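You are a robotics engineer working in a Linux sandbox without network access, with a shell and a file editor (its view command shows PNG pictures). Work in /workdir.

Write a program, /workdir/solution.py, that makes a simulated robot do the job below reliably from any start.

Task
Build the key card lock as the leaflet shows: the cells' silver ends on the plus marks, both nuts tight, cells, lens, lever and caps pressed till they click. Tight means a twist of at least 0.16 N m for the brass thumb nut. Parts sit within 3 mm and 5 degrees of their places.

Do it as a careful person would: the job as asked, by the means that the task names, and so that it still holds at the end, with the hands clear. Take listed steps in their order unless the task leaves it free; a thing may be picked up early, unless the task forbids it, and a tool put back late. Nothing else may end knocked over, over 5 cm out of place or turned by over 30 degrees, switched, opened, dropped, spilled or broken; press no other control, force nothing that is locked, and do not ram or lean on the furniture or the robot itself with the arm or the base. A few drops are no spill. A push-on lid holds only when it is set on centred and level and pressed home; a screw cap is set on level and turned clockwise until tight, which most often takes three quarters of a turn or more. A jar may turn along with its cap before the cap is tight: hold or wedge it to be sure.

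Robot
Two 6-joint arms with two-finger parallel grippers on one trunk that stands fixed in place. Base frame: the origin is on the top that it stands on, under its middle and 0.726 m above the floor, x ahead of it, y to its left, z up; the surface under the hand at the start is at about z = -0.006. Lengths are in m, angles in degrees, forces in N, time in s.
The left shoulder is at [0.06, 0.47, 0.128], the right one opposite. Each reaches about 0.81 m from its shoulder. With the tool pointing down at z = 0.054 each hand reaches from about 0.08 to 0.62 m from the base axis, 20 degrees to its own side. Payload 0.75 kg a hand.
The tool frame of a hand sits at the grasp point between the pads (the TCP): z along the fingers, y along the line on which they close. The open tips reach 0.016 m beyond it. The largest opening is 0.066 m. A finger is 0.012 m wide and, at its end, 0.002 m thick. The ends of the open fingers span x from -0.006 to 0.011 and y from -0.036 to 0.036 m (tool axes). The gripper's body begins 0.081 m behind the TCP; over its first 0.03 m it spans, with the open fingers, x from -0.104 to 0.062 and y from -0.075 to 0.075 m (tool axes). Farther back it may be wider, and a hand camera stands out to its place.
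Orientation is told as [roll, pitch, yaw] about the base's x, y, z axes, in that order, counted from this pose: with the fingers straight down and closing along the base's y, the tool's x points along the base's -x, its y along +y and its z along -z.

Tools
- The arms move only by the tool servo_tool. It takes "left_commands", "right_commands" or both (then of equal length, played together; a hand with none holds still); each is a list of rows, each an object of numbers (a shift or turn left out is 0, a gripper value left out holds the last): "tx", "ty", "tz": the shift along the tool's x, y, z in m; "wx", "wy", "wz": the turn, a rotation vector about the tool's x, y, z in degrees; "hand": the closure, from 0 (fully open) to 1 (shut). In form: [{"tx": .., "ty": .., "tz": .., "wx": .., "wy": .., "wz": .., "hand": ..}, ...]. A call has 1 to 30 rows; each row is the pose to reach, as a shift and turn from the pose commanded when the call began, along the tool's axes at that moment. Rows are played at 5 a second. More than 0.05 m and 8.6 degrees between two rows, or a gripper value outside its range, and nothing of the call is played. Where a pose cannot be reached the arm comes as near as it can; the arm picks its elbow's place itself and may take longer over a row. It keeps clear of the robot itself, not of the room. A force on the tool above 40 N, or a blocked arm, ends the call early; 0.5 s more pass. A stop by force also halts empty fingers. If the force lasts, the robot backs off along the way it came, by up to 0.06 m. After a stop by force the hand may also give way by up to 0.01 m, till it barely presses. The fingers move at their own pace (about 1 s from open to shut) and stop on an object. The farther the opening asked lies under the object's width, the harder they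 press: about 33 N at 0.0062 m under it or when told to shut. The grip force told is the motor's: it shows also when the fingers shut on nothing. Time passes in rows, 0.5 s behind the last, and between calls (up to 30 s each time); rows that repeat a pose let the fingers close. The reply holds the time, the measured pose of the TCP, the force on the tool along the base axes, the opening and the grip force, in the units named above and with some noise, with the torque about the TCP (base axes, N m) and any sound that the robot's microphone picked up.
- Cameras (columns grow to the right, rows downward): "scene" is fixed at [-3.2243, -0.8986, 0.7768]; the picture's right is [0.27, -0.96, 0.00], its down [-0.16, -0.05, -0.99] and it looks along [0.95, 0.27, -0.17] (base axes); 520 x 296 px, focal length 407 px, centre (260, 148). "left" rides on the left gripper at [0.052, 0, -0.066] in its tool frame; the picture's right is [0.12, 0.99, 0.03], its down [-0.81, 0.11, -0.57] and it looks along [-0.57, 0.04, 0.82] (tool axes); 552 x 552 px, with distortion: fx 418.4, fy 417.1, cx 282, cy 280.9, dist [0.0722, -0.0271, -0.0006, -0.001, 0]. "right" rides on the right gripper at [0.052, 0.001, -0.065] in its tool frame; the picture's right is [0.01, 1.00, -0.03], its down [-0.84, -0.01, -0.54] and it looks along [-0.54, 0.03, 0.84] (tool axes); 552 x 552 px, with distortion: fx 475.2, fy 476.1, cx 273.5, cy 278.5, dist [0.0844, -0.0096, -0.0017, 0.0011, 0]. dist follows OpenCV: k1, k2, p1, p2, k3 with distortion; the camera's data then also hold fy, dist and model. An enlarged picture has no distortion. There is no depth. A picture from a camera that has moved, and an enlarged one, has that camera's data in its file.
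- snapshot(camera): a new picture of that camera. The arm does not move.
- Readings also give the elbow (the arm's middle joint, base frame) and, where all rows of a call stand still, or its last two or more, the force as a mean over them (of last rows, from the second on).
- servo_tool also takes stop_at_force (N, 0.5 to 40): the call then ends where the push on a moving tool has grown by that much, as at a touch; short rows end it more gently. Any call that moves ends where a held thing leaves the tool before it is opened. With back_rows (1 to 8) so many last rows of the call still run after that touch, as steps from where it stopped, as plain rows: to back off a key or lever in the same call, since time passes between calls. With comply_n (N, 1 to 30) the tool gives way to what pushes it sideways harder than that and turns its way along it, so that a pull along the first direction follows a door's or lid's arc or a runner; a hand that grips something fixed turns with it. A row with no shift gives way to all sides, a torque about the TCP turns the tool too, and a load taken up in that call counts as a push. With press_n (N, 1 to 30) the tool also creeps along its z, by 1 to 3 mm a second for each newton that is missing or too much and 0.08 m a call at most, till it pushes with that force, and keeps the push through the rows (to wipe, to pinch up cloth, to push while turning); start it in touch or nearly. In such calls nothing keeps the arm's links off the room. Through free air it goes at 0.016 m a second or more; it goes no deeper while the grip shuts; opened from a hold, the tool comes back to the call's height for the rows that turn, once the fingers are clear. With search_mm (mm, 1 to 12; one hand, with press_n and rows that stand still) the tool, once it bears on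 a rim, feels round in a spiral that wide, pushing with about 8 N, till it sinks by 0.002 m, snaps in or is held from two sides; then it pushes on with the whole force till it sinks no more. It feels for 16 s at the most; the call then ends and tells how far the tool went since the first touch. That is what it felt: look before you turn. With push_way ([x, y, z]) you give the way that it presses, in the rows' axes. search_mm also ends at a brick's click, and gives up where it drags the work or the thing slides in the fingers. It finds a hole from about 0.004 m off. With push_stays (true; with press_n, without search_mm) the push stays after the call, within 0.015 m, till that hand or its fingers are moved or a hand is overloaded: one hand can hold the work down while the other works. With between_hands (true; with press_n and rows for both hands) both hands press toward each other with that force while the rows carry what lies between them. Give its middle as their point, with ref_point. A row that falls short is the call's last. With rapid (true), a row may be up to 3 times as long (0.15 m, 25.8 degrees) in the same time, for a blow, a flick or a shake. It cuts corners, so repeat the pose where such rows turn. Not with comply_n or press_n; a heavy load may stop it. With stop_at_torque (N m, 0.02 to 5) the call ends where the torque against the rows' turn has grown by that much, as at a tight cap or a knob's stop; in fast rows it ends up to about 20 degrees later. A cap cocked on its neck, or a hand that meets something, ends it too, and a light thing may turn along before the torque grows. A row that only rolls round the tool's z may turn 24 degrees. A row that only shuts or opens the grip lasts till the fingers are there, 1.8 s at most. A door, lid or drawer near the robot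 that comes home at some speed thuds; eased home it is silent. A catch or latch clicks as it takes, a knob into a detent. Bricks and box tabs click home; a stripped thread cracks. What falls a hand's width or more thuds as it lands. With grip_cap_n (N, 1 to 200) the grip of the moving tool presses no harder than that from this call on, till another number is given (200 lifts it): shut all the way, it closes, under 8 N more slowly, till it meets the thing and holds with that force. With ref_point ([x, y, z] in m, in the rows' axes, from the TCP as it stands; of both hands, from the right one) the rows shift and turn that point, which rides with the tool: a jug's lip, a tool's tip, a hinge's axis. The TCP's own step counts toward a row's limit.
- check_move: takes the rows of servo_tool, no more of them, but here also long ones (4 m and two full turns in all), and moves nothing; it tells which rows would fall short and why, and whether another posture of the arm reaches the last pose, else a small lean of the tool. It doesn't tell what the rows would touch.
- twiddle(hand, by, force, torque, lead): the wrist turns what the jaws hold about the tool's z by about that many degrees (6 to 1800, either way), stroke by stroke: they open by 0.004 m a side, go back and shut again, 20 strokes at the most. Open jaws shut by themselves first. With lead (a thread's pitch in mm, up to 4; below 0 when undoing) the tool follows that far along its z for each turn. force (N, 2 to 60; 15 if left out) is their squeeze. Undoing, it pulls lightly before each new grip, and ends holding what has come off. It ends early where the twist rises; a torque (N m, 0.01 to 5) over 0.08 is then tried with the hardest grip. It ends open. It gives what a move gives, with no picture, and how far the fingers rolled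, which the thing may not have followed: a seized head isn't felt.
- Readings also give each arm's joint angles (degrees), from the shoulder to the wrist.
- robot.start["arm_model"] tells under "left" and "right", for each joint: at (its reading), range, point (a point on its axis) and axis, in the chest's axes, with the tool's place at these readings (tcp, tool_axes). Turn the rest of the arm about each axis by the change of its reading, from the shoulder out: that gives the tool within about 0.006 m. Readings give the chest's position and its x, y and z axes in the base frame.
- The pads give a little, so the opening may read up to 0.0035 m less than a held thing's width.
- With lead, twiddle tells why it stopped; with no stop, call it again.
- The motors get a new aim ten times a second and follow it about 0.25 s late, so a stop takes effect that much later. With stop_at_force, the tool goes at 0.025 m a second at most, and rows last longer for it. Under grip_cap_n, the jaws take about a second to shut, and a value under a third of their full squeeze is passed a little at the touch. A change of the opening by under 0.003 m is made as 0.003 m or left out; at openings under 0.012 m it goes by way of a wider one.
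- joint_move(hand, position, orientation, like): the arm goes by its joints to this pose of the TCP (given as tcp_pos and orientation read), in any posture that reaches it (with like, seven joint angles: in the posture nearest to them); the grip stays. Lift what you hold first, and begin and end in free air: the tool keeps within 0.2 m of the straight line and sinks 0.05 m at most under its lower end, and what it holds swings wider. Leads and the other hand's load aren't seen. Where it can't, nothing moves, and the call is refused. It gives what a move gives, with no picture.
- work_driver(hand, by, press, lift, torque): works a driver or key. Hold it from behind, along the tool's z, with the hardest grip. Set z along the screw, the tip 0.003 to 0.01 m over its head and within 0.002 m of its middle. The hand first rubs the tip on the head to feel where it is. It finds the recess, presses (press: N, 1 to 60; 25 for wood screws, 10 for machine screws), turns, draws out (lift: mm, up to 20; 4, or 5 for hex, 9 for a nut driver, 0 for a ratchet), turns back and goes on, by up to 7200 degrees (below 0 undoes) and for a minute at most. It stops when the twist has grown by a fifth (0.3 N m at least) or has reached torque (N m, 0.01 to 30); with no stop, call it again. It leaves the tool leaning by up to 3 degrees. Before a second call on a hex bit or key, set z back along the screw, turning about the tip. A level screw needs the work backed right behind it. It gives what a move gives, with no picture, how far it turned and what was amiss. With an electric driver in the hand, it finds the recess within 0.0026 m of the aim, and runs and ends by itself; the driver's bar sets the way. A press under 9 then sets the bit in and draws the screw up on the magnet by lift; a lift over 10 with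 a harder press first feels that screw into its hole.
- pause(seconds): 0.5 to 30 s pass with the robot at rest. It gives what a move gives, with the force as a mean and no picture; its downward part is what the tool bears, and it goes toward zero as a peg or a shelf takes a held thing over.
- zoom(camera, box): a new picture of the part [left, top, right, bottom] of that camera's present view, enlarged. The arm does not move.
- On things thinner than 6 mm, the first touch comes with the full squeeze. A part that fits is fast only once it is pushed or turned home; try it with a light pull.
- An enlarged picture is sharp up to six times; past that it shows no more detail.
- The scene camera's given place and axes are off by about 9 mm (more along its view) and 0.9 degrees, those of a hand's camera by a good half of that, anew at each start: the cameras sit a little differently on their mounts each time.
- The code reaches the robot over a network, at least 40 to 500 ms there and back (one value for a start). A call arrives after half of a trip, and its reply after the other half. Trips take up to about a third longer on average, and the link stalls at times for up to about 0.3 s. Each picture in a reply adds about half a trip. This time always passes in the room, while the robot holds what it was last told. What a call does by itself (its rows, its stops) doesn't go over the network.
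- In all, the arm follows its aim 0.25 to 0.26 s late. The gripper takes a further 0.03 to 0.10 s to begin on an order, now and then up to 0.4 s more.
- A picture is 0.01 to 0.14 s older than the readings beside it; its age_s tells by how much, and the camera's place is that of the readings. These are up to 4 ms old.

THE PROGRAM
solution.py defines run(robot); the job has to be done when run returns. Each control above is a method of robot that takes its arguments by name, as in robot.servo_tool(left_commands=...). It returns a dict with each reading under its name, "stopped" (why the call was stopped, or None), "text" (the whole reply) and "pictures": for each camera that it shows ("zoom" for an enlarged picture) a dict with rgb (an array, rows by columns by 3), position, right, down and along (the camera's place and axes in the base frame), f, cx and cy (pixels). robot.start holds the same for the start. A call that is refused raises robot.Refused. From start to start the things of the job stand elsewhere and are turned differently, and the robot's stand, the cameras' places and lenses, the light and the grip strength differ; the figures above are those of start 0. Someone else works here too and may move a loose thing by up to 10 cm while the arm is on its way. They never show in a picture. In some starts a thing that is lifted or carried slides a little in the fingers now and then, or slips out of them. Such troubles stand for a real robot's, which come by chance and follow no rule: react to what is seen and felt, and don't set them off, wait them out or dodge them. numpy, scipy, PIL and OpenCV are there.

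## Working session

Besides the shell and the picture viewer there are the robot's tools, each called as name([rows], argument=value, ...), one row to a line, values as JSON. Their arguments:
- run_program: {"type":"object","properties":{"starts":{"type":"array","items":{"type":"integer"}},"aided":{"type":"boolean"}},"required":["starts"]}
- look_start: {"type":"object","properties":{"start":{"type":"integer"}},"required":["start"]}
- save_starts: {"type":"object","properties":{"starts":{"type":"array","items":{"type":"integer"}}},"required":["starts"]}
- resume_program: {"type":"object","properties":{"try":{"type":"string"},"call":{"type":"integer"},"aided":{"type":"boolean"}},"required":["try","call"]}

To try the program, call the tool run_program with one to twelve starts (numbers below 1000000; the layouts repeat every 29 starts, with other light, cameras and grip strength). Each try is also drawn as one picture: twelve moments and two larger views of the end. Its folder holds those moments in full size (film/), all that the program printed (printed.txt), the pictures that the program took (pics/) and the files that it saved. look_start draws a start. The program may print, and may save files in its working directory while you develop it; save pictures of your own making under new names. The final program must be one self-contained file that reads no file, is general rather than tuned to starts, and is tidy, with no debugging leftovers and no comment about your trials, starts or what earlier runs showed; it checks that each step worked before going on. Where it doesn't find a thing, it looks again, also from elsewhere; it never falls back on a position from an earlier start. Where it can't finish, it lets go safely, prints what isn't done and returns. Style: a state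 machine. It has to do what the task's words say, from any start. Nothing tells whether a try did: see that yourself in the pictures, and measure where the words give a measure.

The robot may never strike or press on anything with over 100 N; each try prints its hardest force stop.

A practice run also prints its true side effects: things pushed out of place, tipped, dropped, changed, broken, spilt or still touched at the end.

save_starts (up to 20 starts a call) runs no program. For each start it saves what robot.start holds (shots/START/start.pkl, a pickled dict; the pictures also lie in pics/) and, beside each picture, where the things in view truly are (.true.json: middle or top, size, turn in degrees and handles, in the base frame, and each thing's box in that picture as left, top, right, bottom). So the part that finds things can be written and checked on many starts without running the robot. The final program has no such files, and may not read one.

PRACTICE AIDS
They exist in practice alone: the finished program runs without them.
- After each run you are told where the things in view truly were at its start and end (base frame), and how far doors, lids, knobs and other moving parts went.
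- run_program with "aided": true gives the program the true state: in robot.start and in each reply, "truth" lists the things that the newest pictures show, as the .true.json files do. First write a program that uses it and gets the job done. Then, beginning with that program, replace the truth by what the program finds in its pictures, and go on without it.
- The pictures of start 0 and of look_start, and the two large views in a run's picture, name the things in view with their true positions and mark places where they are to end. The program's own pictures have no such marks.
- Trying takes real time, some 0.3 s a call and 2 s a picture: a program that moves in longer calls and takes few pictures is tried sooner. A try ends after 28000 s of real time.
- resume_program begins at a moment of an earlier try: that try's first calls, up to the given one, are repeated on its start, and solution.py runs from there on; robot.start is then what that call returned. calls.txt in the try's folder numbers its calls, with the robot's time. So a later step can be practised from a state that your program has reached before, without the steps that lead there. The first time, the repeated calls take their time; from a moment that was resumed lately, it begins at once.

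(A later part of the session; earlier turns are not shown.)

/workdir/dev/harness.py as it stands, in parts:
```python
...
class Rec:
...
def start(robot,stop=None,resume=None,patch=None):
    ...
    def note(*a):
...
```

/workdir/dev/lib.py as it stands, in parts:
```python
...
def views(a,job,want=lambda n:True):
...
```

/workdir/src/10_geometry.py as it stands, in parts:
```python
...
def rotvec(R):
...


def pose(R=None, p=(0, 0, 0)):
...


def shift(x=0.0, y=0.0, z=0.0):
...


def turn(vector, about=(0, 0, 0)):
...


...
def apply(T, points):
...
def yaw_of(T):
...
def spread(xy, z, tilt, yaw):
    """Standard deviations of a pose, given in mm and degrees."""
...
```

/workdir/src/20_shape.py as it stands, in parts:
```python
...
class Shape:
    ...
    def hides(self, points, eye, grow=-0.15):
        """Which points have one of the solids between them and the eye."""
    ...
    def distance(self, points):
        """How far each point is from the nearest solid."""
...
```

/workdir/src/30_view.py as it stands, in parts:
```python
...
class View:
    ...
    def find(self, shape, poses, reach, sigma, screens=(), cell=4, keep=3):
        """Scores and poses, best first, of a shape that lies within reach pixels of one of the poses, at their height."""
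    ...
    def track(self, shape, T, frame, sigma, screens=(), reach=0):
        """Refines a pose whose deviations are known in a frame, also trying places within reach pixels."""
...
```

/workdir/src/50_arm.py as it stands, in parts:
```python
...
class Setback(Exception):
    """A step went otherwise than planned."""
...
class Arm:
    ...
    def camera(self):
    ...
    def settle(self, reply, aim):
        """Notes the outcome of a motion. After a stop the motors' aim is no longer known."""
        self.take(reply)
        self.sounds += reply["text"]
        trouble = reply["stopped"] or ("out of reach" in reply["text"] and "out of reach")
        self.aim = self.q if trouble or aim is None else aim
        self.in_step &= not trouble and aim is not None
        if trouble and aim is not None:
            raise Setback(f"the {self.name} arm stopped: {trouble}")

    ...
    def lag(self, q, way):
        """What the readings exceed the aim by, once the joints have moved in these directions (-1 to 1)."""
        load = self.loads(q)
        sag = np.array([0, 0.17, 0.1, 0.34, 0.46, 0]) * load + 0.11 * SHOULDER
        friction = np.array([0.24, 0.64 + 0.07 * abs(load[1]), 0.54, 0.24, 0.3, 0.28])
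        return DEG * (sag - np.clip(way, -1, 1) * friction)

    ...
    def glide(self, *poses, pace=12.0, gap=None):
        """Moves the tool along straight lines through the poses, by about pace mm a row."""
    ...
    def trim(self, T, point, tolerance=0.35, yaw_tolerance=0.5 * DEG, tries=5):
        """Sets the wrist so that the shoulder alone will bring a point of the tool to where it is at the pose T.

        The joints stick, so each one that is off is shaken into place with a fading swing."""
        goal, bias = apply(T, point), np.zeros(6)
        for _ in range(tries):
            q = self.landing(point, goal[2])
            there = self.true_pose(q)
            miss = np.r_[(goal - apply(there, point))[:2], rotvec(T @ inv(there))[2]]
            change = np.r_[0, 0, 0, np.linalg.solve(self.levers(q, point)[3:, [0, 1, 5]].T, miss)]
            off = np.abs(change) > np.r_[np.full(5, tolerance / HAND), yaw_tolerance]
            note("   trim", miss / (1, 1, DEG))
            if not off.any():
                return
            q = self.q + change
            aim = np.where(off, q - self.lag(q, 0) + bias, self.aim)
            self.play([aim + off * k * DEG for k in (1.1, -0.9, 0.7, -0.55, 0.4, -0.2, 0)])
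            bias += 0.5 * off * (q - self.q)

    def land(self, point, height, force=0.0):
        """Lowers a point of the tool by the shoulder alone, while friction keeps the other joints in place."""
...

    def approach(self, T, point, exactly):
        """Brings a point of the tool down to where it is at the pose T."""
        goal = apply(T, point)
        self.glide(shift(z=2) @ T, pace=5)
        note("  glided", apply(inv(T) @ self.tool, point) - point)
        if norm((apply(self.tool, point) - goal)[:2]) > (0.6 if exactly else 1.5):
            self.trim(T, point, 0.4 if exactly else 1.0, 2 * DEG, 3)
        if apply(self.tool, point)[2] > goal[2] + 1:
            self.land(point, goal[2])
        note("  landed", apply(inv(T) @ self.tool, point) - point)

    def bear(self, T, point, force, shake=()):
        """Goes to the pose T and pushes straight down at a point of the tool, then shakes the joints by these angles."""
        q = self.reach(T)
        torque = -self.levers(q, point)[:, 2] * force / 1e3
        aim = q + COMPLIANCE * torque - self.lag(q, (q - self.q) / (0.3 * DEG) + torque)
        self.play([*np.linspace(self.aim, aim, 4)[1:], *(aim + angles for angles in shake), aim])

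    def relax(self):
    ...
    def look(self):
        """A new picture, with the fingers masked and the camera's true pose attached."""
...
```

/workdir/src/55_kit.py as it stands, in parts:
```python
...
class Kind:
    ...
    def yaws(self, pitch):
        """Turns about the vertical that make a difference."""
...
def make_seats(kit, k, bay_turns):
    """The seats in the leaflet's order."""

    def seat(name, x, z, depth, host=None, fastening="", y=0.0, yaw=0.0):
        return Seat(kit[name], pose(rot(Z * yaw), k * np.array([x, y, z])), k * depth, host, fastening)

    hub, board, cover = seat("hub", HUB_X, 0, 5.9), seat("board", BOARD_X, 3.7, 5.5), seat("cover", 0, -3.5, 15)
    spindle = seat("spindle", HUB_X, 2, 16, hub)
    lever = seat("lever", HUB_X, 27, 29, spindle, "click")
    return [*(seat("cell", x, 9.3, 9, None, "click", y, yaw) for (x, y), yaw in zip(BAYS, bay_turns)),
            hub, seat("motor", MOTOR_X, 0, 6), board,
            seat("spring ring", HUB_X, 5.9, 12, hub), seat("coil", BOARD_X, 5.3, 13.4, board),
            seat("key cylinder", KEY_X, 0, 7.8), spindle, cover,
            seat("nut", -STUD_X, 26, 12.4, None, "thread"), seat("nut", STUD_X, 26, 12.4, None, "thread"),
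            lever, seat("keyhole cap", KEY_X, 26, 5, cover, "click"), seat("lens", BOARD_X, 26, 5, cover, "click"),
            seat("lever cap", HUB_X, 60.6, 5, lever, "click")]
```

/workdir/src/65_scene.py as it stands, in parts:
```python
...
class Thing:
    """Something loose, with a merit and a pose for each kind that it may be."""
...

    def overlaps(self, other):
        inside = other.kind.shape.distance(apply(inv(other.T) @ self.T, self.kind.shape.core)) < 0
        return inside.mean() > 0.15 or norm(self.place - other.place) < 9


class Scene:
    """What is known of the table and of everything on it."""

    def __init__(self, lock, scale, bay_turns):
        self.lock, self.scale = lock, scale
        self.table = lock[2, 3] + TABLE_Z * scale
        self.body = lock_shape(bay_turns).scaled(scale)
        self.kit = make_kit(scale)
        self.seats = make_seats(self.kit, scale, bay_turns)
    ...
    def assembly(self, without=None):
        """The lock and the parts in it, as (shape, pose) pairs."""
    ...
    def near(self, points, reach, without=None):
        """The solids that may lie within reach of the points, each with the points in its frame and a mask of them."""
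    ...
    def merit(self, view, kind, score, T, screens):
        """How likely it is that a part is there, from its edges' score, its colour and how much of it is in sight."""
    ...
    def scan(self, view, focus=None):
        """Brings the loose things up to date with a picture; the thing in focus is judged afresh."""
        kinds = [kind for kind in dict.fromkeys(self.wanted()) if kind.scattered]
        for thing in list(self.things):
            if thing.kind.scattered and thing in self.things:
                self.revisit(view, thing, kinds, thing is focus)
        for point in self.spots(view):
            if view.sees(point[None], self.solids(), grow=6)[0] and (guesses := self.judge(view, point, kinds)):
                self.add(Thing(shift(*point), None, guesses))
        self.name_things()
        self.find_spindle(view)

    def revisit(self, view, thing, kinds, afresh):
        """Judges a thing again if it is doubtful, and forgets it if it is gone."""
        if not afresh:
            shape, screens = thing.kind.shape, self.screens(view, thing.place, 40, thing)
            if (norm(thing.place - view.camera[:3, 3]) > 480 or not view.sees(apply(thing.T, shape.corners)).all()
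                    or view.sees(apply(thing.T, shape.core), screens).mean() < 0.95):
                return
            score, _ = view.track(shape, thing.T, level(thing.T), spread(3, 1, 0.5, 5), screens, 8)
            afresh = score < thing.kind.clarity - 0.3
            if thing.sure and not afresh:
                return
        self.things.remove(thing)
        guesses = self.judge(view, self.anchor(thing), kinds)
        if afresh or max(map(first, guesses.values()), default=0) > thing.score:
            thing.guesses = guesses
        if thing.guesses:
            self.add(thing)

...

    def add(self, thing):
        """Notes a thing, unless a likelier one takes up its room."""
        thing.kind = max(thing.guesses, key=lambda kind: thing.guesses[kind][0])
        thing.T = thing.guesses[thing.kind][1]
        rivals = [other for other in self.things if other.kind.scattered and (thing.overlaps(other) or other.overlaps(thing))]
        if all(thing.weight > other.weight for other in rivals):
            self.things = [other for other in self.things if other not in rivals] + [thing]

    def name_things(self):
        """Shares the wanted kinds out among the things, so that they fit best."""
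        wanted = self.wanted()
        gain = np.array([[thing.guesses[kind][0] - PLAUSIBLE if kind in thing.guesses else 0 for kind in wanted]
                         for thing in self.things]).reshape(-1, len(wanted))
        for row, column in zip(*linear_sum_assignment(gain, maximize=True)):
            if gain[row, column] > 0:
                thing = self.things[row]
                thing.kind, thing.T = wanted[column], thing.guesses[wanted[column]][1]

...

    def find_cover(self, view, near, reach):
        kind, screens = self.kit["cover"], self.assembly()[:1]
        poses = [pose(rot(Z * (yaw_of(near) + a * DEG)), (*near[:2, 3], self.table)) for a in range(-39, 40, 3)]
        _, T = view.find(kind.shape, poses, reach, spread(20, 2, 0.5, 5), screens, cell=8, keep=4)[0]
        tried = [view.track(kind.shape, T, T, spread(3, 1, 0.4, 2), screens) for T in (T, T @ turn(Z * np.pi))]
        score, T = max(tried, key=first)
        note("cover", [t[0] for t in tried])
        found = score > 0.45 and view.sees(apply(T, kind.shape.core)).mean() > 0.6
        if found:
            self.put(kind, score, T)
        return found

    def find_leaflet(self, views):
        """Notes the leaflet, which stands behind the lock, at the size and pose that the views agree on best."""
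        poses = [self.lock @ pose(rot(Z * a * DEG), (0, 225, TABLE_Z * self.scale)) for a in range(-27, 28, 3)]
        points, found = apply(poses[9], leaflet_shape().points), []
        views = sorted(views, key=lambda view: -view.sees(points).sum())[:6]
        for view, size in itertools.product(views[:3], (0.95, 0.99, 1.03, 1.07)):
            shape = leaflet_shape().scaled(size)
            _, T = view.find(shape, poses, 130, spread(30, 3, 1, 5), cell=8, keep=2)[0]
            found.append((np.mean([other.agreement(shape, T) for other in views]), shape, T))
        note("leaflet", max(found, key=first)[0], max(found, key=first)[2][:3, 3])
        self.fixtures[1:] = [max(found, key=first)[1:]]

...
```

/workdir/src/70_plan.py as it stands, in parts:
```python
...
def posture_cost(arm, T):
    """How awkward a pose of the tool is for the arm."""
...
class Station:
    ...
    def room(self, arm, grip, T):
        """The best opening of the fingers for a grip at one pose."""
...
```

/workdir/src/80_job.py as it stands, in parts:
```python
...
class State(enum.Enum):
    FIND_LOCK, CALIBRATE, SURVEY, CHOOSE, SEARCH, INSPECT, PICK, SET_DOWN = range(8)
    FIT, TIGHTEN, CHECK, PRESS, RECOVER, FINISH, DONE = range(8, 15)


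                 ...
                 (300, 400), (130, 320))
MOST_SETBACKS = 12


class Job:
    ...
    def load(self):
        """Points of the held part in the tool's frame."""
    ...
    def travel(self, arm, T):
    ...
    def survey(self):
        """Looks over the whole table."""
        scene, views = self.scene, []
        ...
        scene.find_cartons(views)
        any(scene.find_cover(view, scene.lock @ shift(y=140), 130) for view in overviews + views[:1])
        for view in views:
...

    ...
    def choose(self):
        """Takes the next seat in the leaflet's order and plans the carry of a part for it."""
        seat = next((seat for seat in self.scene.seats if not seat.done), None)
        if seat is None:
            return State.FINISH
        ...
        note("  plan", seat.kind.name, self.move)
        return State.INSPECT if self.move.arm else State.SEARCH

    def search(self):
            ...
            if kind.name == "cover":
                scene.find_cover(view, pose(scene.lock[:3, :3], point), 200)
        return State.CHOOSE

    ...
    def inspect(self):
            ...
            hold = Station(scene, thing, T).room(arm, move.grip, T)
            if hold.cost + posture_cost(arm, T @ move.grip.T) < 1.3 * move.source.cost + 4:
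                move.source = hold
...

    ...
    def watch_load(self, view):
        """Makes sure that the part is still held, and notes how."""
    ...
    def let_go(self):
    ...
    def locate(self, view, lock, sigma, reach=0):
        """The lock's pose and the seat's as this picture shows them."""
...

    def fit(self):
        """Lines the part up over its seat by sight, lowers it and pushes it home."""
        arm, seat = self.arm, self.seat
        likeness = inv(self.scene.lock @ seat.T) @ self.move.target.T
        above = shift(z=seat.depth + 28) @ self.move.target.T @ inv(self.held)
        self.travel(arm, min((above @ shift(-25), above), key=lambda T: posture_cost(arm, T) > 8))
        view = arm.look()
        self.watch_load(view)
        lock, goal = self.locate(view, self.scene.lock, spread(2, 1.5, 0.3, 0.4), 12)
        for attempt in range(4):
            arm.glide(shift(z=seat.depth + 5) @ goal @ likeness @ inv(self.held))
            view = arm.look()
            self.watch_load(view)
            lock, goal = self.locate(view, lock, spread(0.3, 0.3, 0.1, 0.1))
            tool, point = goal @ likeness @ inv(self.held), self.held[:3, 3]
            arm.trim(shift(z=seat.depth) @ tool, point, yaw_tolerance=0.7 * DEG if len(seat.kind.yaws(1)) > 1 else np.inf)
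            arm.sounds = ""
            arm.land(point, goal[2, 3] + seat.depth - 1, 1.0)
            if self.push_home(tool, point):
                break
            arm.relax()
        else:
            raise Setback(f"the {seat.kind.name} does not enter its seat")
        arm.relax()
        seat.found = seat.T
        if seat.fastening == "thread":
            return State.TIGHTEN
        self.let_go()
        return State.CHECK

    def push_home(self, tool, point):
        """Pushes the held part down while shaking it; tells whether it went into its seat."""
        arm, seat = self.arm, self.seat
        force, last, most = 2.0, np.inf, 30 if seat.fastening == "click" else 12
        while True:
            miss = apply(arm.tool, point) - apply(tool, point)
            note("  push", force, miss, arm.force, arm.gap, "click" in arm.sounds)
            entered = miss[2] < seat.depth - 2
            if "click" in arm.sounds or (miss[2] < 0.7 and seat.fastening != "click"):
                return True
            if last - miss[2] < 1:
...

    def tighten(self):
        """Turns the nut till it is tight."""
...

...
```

```bash
cd /workdir; cat > dev/ed.py <<'E'
def edit(name,*pairs):
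    import glob
    p=glob.glob(f'/workdir/src/*{name}*.py')[0]; s=open(p).read()
    for pair in pairs:
        if len(pair)==3:
            a,b,new=pair; assert s.count(a)==1,(s.count(a),a); i=s.index(a); j=s.index(b,i) if b else len(s); s=s[:i]+new+s[j:]
        else:
            old,new=pair; assert s.count(old)==1,(s.count(old),old); s=s.replace(old,new)
    open(p,'w').write(s)
E
cd dev; python - <<'E'
from ed import edit
edit('arm',('self.sounds += reply["text"]','self.sounds += str(reply.get("heard", ""))'),
("[0.24, 0.64 + 0.07 * abs(load[1]), 0.54, 0.24, 0.3, 0.28]","[0.14, 0.64 + 0.07 * abs(load[1]), 0.46, 0.1, 0.27, 0.2]"),
("aim = np.where(off, q - self.lag(q, 0) + bias, self.aim)","aim = q - self.lag(q, 0) + bias * off"),
("            q = self.q + change\n","            q = self.q + change * off\n"),
('    def approach(','    def bear(','''    def approach(self, T, point, exactly):
        """Brings a point of the tool down to where it is at the pose T."""
        goal = apply(T, point)
        self.glide(shift(z=0.5) @ T, pace=5)
        miss = apply(self.tool, point) - goal
        note("  glided", miss)
        if norm(miss[:2]) > (0.7 if exactly else 2.0):
            self.trim(shift(z=miss[2]) @ T, point, 0.5 if exactly else 1.0, 2 * DEG, 3)
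        if apply(self.tool, point)[2] > goal[2] + 2:
            self.land(point, goal[2] + 0.5)
        note("  landed", apply(self.tool, point) - goal)

'''))
edit('scene',('    def find_cover(','    def find_leaflet(','''    def find_cover(self, views, near, reach):
        """Looks for the cover within reach pixels of a pose, lying either way round."""
        kind, screens, found = self.kit["cover"], self.assembly()[:1], []
        poses = [pose(rot(Z * (yaw_of(near) + a * DEG)), (*near[:2, 3], self.table)) for a in range(-39, 40, 3)]
        for view in views:
            for _, rough in view.find(kind.shape, poses, reach, spread(20, 2, 0.5, 5), cell=8, keep=5):
                for T in (rough, rough @ turn(Z * np.pi)):
                    score, T = view.track(kind.shape, T, T, spread(3, 1, 0.4, 2), screens)
                    found.append((self.merit(view, kind, score, T, screens), T))
        score, T = max(found, key=first)
        note("cover", np.array(sorted(map(first, found))))
        if score > PLAUSIBLE:
            self.put(kind, score, T)

'''),
('    def add(','    def name_things','''    def add(self, view, thing):
        """Notes a thing, unless a likelier one takes up its room."""
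        thing.kind = max(thing.guesses, key=lambda kind: thing.guesses[kind][0])
        thing.T = thing.guesses[thing.kind][1]
        rivals = [other for other in self.things if other.kind.scattered and thing.displaces(other, view.camera[:3, 3])]
        if all(thing.weight > other.weight for other in rivals):
            self.things = [other for other in self.things if other not in rivals] + [thing]

'''),
('    def overlaps(','class Scene','''    def displaces(self, other, eye):
        """Whether the other thing lies inside this one, or is doubtful and hidden behind it."""
        back, shape = inv(self.T), self.kind.shape
        core = apply(back @ other.T, other.kind.shape.core)
        return (norm(self.place - other.place) < 9 or (shape.distance(core) < 0).mean() > 0.12
                or not other.sure and shape.hides(core, apply(back, eye), 3).mean() > 0.5)


'''),
("self.add(Thing(shift(*point), None, guesses))","self.add(view, Thing(shift(*point), None, guesses))"),("            self.add(thing)","            self.add(view, thing)"))
edit('kit',('seat("cover", 0, -3.5, 15)','seat("cover", 0, -3.5, 32.5)'))
edit('job',("        any(scene.find_cover(view, scene.lock @ shift(y=140), 130) for view in overviews + views[:1])","        scene.find_cover(overviews + views[:1], scene.lock @ shift(y=140), 100)"),
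("scene.find_cover(view, pose(","scene.find_cover([view], pose("),
("CHOOSE, SEARCH, INSPECT, PICK, SET_DOWN = range(8)\n    FIT, TIGHTEN, CHECK, PRESS, RECOVER, FINISH, DONE = range(8, 15)","CHOOSE, SEARCH, SIGHT, INSPECT, PICK = range(8)\n    SET_DOWN, FIT, TIGHTEN, CHECK, PRESS, RECOVER, FINISH, DONE = range(8, 16)"),
("        return State.INSPECT if self.move.arm else State.SEARCH\n",'''        if self.move.arm is None:
            return State.SEARCH
        return State.SIGHT if self.move.seat and seat.kind.name == "cover" else State.INSPECT

    def sight(self):
        """The held cover will fill the picture, so the empty hand sights the lock from where it will put it."""
        arm = self.move.arm
        self.use(arm)
        tool = shift(z=self.seat.depth) @ self.move.target.T @ self.move.grip.T
        self.travel(arm, shift(z=40) @ tool)
        arm.glide(shift(z=5) @ tool, gap=WIDEST)
        self.sighted = self.locate(arm.look(), self.scene.lock, ROUGHLY, 12)
        return State.INSPECT
'''),
("MOST_SETBACKS = 12","MOST_SETBACKS = 12\nROUGHLY, CLOSELY = spread(2, 1.5, 0.3, 0.4), spread(0.3, 0.3, 0.1, 0.1)"),
("1.3 * move.source.cost + 4","1.3 * move.source.cost + 8"),
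('    def fit(self)','    def tighten','''    def fit(self):
        """Lines the part up over its seat by sight, lowers it and pushes it home."""
        arm, seat = self.arm, self.seat
        likeness, blind = inv(self.scene.lock @ seat.T) @ self.move.target.T, seat.kind.name == "cover"
        above = shift(z=seat.depth + (42 if blind else 28)) @ self.move.target.T @ inv(self.held)
        self.travel(arm, above if blind or posture_cost(arm, above @ shift(-25)) > 8 else above @ shift(-25))
        view = arm.look()
        self.watch_load(view)
        lock, goal = self.sighted if blind else self.locate(view, self.scene.lock, ROUGHLY, 12)
        for attempt in range(4):
            arm.glide(shift(z=seat.depth + 5) @ goal @ likeness @ inv(self.held))
            view = arm.look()
            self.watch_load(view)
            lock, goal = self.sighted if blind else self.locate(view, lock, CLOSELY)
            tool, point = goal @ likeness @ inv(self.held), self.held[:3, 3]
            arm.trim(shift(z=seat.depth) @ tool, point, 0.35, (0.12 if blind else 0.7) * DEG if len(seat.kind.yaws(1)) > 1 else np.inf)
            arm.sounds = ""
            arm.land(point, goal[2, 3] + seat.depth - 1, 1.0)
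            if self.push_home(tool, point):
                break
            arm.relax()
        else:
            raise Setback(f"the {seat.kind.name} does not enter its seat")
        arm.relax()
        seat.found = seat.T
        if seat.fastening == "thread":
            return State.TIGHTEN
        self.let_go()
        return State.CHECK

    def push_home(self, tool, point):
        """Pushes the held part down while shaking it; tells whether it went into its seat."""
        arm, seat = self.arm, self.seat
        force, last, most = 2.0, np.inf, {"click": 32, "thread": 3, "": 10}[seat.fastening]
        while True:
            miss = apply(arm.tool, point) - apply(tool, point)
            note("  push", force, miss, rotvec(arm.tool @ inv(tool)) / DEG, arm.force, arm.gap)
            if "snap" in arm.sounds or (miss[2] < 1 and seat.fastening != "click"):
                return True
            force = force + 2 + force / 3 if last - miss[2] < 1 else force if last - miss[2] < 2 else 2.0
            if force > most:
                return miss[2] < min(seat.depth - 2, 6) or seat.fastening == "thread"
            last = miss[2]
            shake = [DEG * np.array([0, 0, 0, 0.5 * np.cos(a), 0.6 * np.sin(a), 0.6 * np.cos(1.7 * a)])
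                     for a in np.arange(6) * 1.3] * (force > 2)
            arm.bear(shift(z=max(miss[2] - (2 if force > 2 else 5), -0.5)) @ tool, point, force, shake)

'''),
("self.locate(view, self.scene.lock, spread(2, 1.5, 0.3, 0.4), 12)","self.locate(view, self.scene.lock, ROUGHLY, 12)"),(', "click" in arm.sounds)\n        seat.done',')\n        seat.done'))
E
cat > ../solution.py <<'E'
import sys; sys.path.insert(0,'/workdir/dev')
from harness import *
def run(robot): start(robot,stop=lambda s,j:j.setbacks>4)
E
python -c "import harness"
```

```text
(no output)
```

run_program(starts=[0,15,23,28,34,35], aided=true)

```text
start 0: the program ran to its end; ended at 531 s after 384 calls; force stops 0; side effects: none; picture: runs/016_start0/film.png
truly, at the start (base frame, m): lock motor middle [0.414, 0.246, 0.002], turned 148.0 degrees; spring ring middle [0.463, 0.242, -0.001], turned -95.0 degrees; lock cover middle [0.403, 0.037, 0.01], turned -109.0 degrees; orange lock cell middle [0.485, 0.451, 0.0], turned -90.0 degrees; orange lock cell middle [0.289, 0.31, 0.0], turned 93.0 degrees; door lever middle [0.388, -0.19, 0.004], turned 177.0 degrees; card lock leaflet middle [0.6, 0.074, 0.122], turned -100.0 degrees
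truly, at the end (base frame, m): circuit board middle [0.286, 0.057, 0.035], turned -97.0 degrees; reader coil middle [0.286, 0.058, 0.035], turned 16.0 degrees; lock cover middle [0.285, 0.056, 0.038], turned -97.0 degrees; keyhole cap middle [0.115, 0.064, -0.001], turned -17.0 degrees; door lever middle [0.388, -0.19, 0.004], turned 177.0 degrees; lever cap middle [0.184, 0.047, -0.001], turned 8.0 degrees; carton of blank cards middle [0.496, -0.49, 0.023], turned -115.0 degrees; card lock leaflet middle [0.6, 0.074, 0.122], turned -100.0 degrees
sim 531 real 797 cpu 102

start 15: the program ran to its end; ended at 600 s after 404 calls; force stops 0; side effects: none; picture: runs/016_start15/film.png
truly, at the start (base frame, m): circuit board middle [0.514, 0.337, 0.006], turned -139.0 degrees; lock cover middle [0.424, 0.116, 0.016], turned 87.0 degrees; reader lens middle [0.359, 0.42, 0.005], turned 49.0 degrees; door lever middle [0.409, -0.168, 0.018], turned -180.0 degrees; card lock leaflet middle [0.607, 0.051, 0.127], turned -88.0 degrees; carton of spare cells middle [0.497, 0.589, 0.03], turned -104.0 degrees
truly, at the end (base frame, m): circuit board middle [0.285, 0.04, 0.044], turned -92.0 degrees; reader coil middle [0.285, 0.04, 0.043], turned 62.0 degrees; lever hub middle [0.283, -0.041, 0.041], turned -91.0 degrees; square spindle middle [0.283, -0.047, 0.06], turned -91.0 degrees; key cylinder middle [0.282, -0.088, 0.044], turned 85.0 degrees; lock cover middle [0.285, 0.039, 0.047], turned -91.0 degrees; brass thumb nut middle [0.217, -0.036, 0.005], turned 97.0 degrees; door lever middle [0.409, -0.168, 0.018], turned -180.0 degrees; lever cap middle [0.398, -0.279, 0.004], turned -180.0 degrees; carton of blank cards middle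 [0.446, -0.478, 0.026], turned -83.0 degrees; wooden spindle holder middle [0.331, -0.216, 0.009], turned -80.0 degrees; card lock leaflet middle [0.607, 0.051, 0.127], turned -88.0 degrees
sim 599 real 819 cpu 86

start 23: the program ran to its end; ended at 499 s after 303 calls; force stops 0; side effects: none; picture: runs/016_start23/film.png
truly, at the start (base frame, m): lock motor middle [0.514, -0.3, 0.007], turned -111.0 degrees; lock cover middle [0.394, 0.027, 0.015], turned -91.0 degrees; orange lock cell middle [0.579, 0.306, 0.005], turned -2.0 degrees; orange lock cell middle [0.37, 0.23, 0.005], turned 21.0 degrees; brass thumb nut middle [0.389, -0.208, 0.005], turned -26.0 degrees; door lever middle [0.392, -0.287, 0.009], turned -176.0 degrees; card lock leaflet middle [0.586, -0.039, 0.135], turned -91.0 degrees
truly, at the end (base frame, m): reader coil middle [0.192, 0.436, 0.004], turned 12.0 degrees; key cylinder middle [0.412, -0.36, 0.009], turned 98.0 degrees; lock cover middle [0.394, 0.027, 0.015], turned -91.0 degrees; orange lock cell middle [0.292, 0.149, 0.038], turned -95.0 degrees; reader lens middle [0.236, -0.268, 0.004], turned 101.0 degrees; keyhole cap middle [0.264, 0.332, 0.004], turned -48.0 degrees; door lever middle [0.392, -0.287, 0.009], turned -176.0 degrees; carton of blank cards middle [0.487, -0.479, 0.03], turned -46.0 degrees; carton of spare cells middle [0.552, 0.592, 0.03], turned -95.0 degrees
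sim 497 real 681 cpu 79

start 28: the program ran to its end; ended at 546 s after 404 calls; force stops 0; side effects: none; picture: runs/016_start28/film.png
truly, at the start (base frame, m): circuit board middle [0.558, 0.296, -0.001], turned -161.0 degrees; reader coil middle [0.324, 0.257, -0.003], turned 145.0 degrees; lock cover middle [0.396, 0.091, 0.008], turned -102.0 degrees; orange lock cell middle [0.319, 0.424, -0.002], turned -136.0 degrees; orange lock cell middle [0.384, 0.353, -0.002], turned -102.0 degrees; door lever middle [0.307, -0.165, 0.003], turned -97.0 degrees; card lock leaflet middle [0.547, -0.012, 0.123], turned -104.0 degrees; carton of spare cells middle [0.575, 0.506, 0.022], turned -101.0 degrees
truly, at the end (base frame, m): circuit board middle [0.247, 0.06, 0.033], turned -106.0 degrees; reader coil middle [0.246, 0.06, 0.033], turned 158.0 degrees; lever hub middle [0.228, -0.012, 0.031], turned -104.0 degrees; square spindle middle [0.227, -0.017, 0.048], turned -14.0 degrees; key cylinder middle [0.218, -0.053, 0.033], turned 73.0 degrees; lock cover middle [0.246, 0.058, 0.036], turned -104.0 degrees; brass thumb nut middle [0.032, -0.172, -0.002], turned -5.0 degrees; brass thumb nut middle [0.166, 0.043, -0.002], turned -166.0 degrees; keyhole cap middle [0.253, -0.315, -0.003], turned 119.0 degrees; door lever middle [0.307, -0.165, 0.003], turned -97.0 degrees; lever cap middle [0.096, -0.255, -0.003], turned -145.0 degrees; carton of blank cards middle [0.414, -0.478, 0.022], turned -145.0 degrees; wooden spindle holder middle [0.171, -0.183, 0.002], turned -74.0 degrees; card lock leaflet middle [0.547, -0.012, 0.123], turned -104.0 degrees
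sim 546 real 811 cpu 99

start 34: the program ran to its end; ended at 325 s after 201 calls; force stops 0; side effects: none; picture: runs/016_start34/film.png
truly, at the start (base frame, m): circuit board middle [0.48, 0.347, 0.001], turned -108.0 degrees; lock motor middle [0.479, -0.337, 0.003], turned -46.0 degrees; lever hub middle [0.255, -0.448, 0.002], turned -36.0 degrees; lock cover middle [0.434, 0.011, 0.01], turned -82.0 degrees; reader lens middle [0.075, -0.142, 0.0], turned 123.0 degrees; door lever middle [0.406, -0.327, 0.005], turned 43.0 degrees; carton of blank cards middle [0.491, -0.465, 0.023], turned -83.0 degrees; carton of spare cells middle [0.515, 0.502, 0.022], turned -73.0 degrees; wooden spindle holder middle [0.251, -0.272, 0.004], turned -59.0 degrees
truly, at the end (base frame, m): lock motor middle [0.479, -0.337, 0.003], turned -46.0 degrees; lever hub middle [0.255, -0.448, 0.002], turned -36.0 degrees; lock cover middle [0.434, 0.011, 0.01], turned -82.0 degrees; reader lens middle [0.075, -0.142, 0.0], turned 123.0 degrees; door lever middle [0.406, -0.327, 0.005], turned 43.0 degrees; card lock leaflet middle [0.6, 0.04, 0.117], turned -86.0 degrees; wooden spindle holder middle [0.251, -0.272, 0.004], turned -59.0 degrees; carton of spare cells middle [0.515, 0.502, 0.022], turned -73.0 degrees; carton of blank cards middle [0.491, -0.465, 0.023], turned -83.0 degrees
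sim 325 real 509 cpu 111

start 35: the program ran to its end; ended at 584 s after 415 calls; force stops 0; side effects: none; picture: runs/016_start35/film.png
truly, at the start (base frame, m): lock motor middle [0.393, 0.275, 0.007], turned 61.0 degrees; spring ring middle [0.481, -0.321, 0.003], turned 45.0 degrees; key cylinder middle [0.48, -0.273, 0.009], turned 33.0 degrees; lock cover middle [0.353, 0.057, 0.015], turned -102.0 degrees; orange lock cell middle [0.324, -0.364, 0.005], turned -111.0 degrees; keyhole cap middle [0.39, -0.172, 0.004], turned -81.0 degrees; door lever middle [0.328, -0.227, 0.01], turned -86.0 degrees; card lock leaflet middle [0.563, 0.084, 0.128], turned -94.0 degrees; carton of blank cards middle [0.482, -0.468, 0.03], turned -90.0 degrees
truly, at the end (base frame, m): circuit board middle [0.245, 0.066, 0.043], turned -93.0 degrees; reader coil middle [0.245, 0.066, 0.043], turned -57.0 degrees; lever hub middle [0.24, -0.015, 0.041], turned -92.0 degrees; square spindle middle [0.24, -0.021, 0.059], turned 178.0 degrees; key cylinder middle [0.237, -0.062, 0.043], turned 81.0 degrees; lock cover middle [0.245, 0.064, 0.048], turned -94.0 degrees; brass thumb nut middle [0.265, -0.21, 0.005], turned -118.0 degrees; brass thumb nut middle [0.199, -0.167, 0.005], turned -129.0 degrees; keyhole cap middle [0.39, -0.172, 0.004], turned -81.0 degrees; door lever middle [0.328, -0.227, 0.01], turned -86.0 degrees; lever cap middle [0.16, -0.325, 0.004], turned -128.0 degrees; carton of blank cards middle [0.482, -0.468, 0.03], turned -90.0 degrees; wooden spindle holder middle [0.159, -0.078, 0.009], turned -85.0 degrees; card lock leaflet middle [0.563, 0.084, 0.128], turned -94.0 degrees
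sim 584 real 833 cpu 102
```

```bash
cd /workdir; ls runs | tail -8; wc -l src/*.py; for s in 0 15 23 28 34 35; do echo "=== $s"; tail -n 14 runs/016_start$s/log.txt | cut -c1-260; done
```

```text
015_start15
015_start23
016_start0
016_start15
016_start23
016_start28
016_start34
016_start35
   12 src/00_head.py
   88 src/10_geometry.py
  139 src/20_shape.py
  214 src/30_view.py
   60 src/40_lock.py
   72 src/45_parts.py
  324 src/50_arm.py
  124 src/55_kit.py
   50 src/60_calibration.py
  274 src/65_scene.py
  201 src/70_plan.py
  468 src/80_job.py
 2026 total
=== 0
CHECK cover @378 t=525
  # 380
SETBACK the lock is not seen as expected
RECOVER cover @380 t=527
CHOOSE cover @380 t=527
CHECK cover @380 t=527
  # 382
SETBACK the lock is not seen as expected
RECOVER cover @382 t=529
CHOOSE cover @382 t=529
CHECK cover @382 t=529
  # 384
SETBACK the lock is not seen as expected
RECOVER cover @384 t=531
=== 15
CHECK cover @399 t=594
  # 401
SETBACK the lock is not seen as expected
RECOVER cover @401 t=597
CHOOSE cover @401 t=597
CHECK cover @401 t=597
  # 403
SETBACK the lock is not seen as expected
RECOVER cover @403 t=599
CHOOSE cover @403 t=599
CHECK cover @403 t=599
  # 404
SETBACK the lock is not seen as expected
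RECOVER cover @404 t=599
=== 23
SETBACK it found no way there; nothing moved
RECOVER coil @301 t=497
CHOOSE coil @301 t=497
  plan coil left cost 5 (2,3) gaps 44,37 from [183. 435.] to seat lean 10
INSPECT coil @301 t=497
   route 0 7
SETBACK it found no way there; nothing moved
RECOVER coil @302 t=497
CHOOSE coil @302 t=497
  plan coil left cost 5 (2,3) gaps 44,37 from [183. 435.] to seat lean 10
INSPECT coil @302 t=497
   route 0 7
SETBACK it found no way there; nothing moved
RECOVER coil @303 t=497
=== 28
CHECK cover @398 t=540
  # 400
SETBACK the lock is not seen as expected
RECOVER cover @400 t=542
CHOOSE cover @400 t=542
CHECK cover @400 t=542
  # 402
SETBACK the lock is not seen as expected
RECOVER cover @402 t=544
CHOOSE cover @402 t=544
CHECK cover @402 t=544
  # 404
SETBACK the lock is not seen as expected
RECOVER cover @404 t=546
=== 34
   route 0 6.08
  # 196
CHOOSE cell @196 t=312
  plan cell none
SEARCH cell @196 t=312
   route 0 7
  # 198
CHOOSE cell @198 t=316
  plan cell left cost 49 (15,13) gaps 63,56 from [511. 207.] to seat lean 15
INSPECT cell @198 t=316
   route 1 4.00
  # 201
SETBACK the cell is not where it was
RECOVER cell @201 t=325
=== 35
CHECK cover @409 t=578
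  # 411
SETBACK the lock is not seen as expected
RECOVER cover @411 t=580
CHOOSE cover @411 t=580
CHECK cover @411 t=580
  # 413
SETBACK the lock is not seen as expected
RECOVER cover @413 t=582
CHOOSE cover @413 t=582
CHECK cover @413 t=582
  # 415
SETBACK the lock is not seen as expected
RECOVER cover @415 t=584
```

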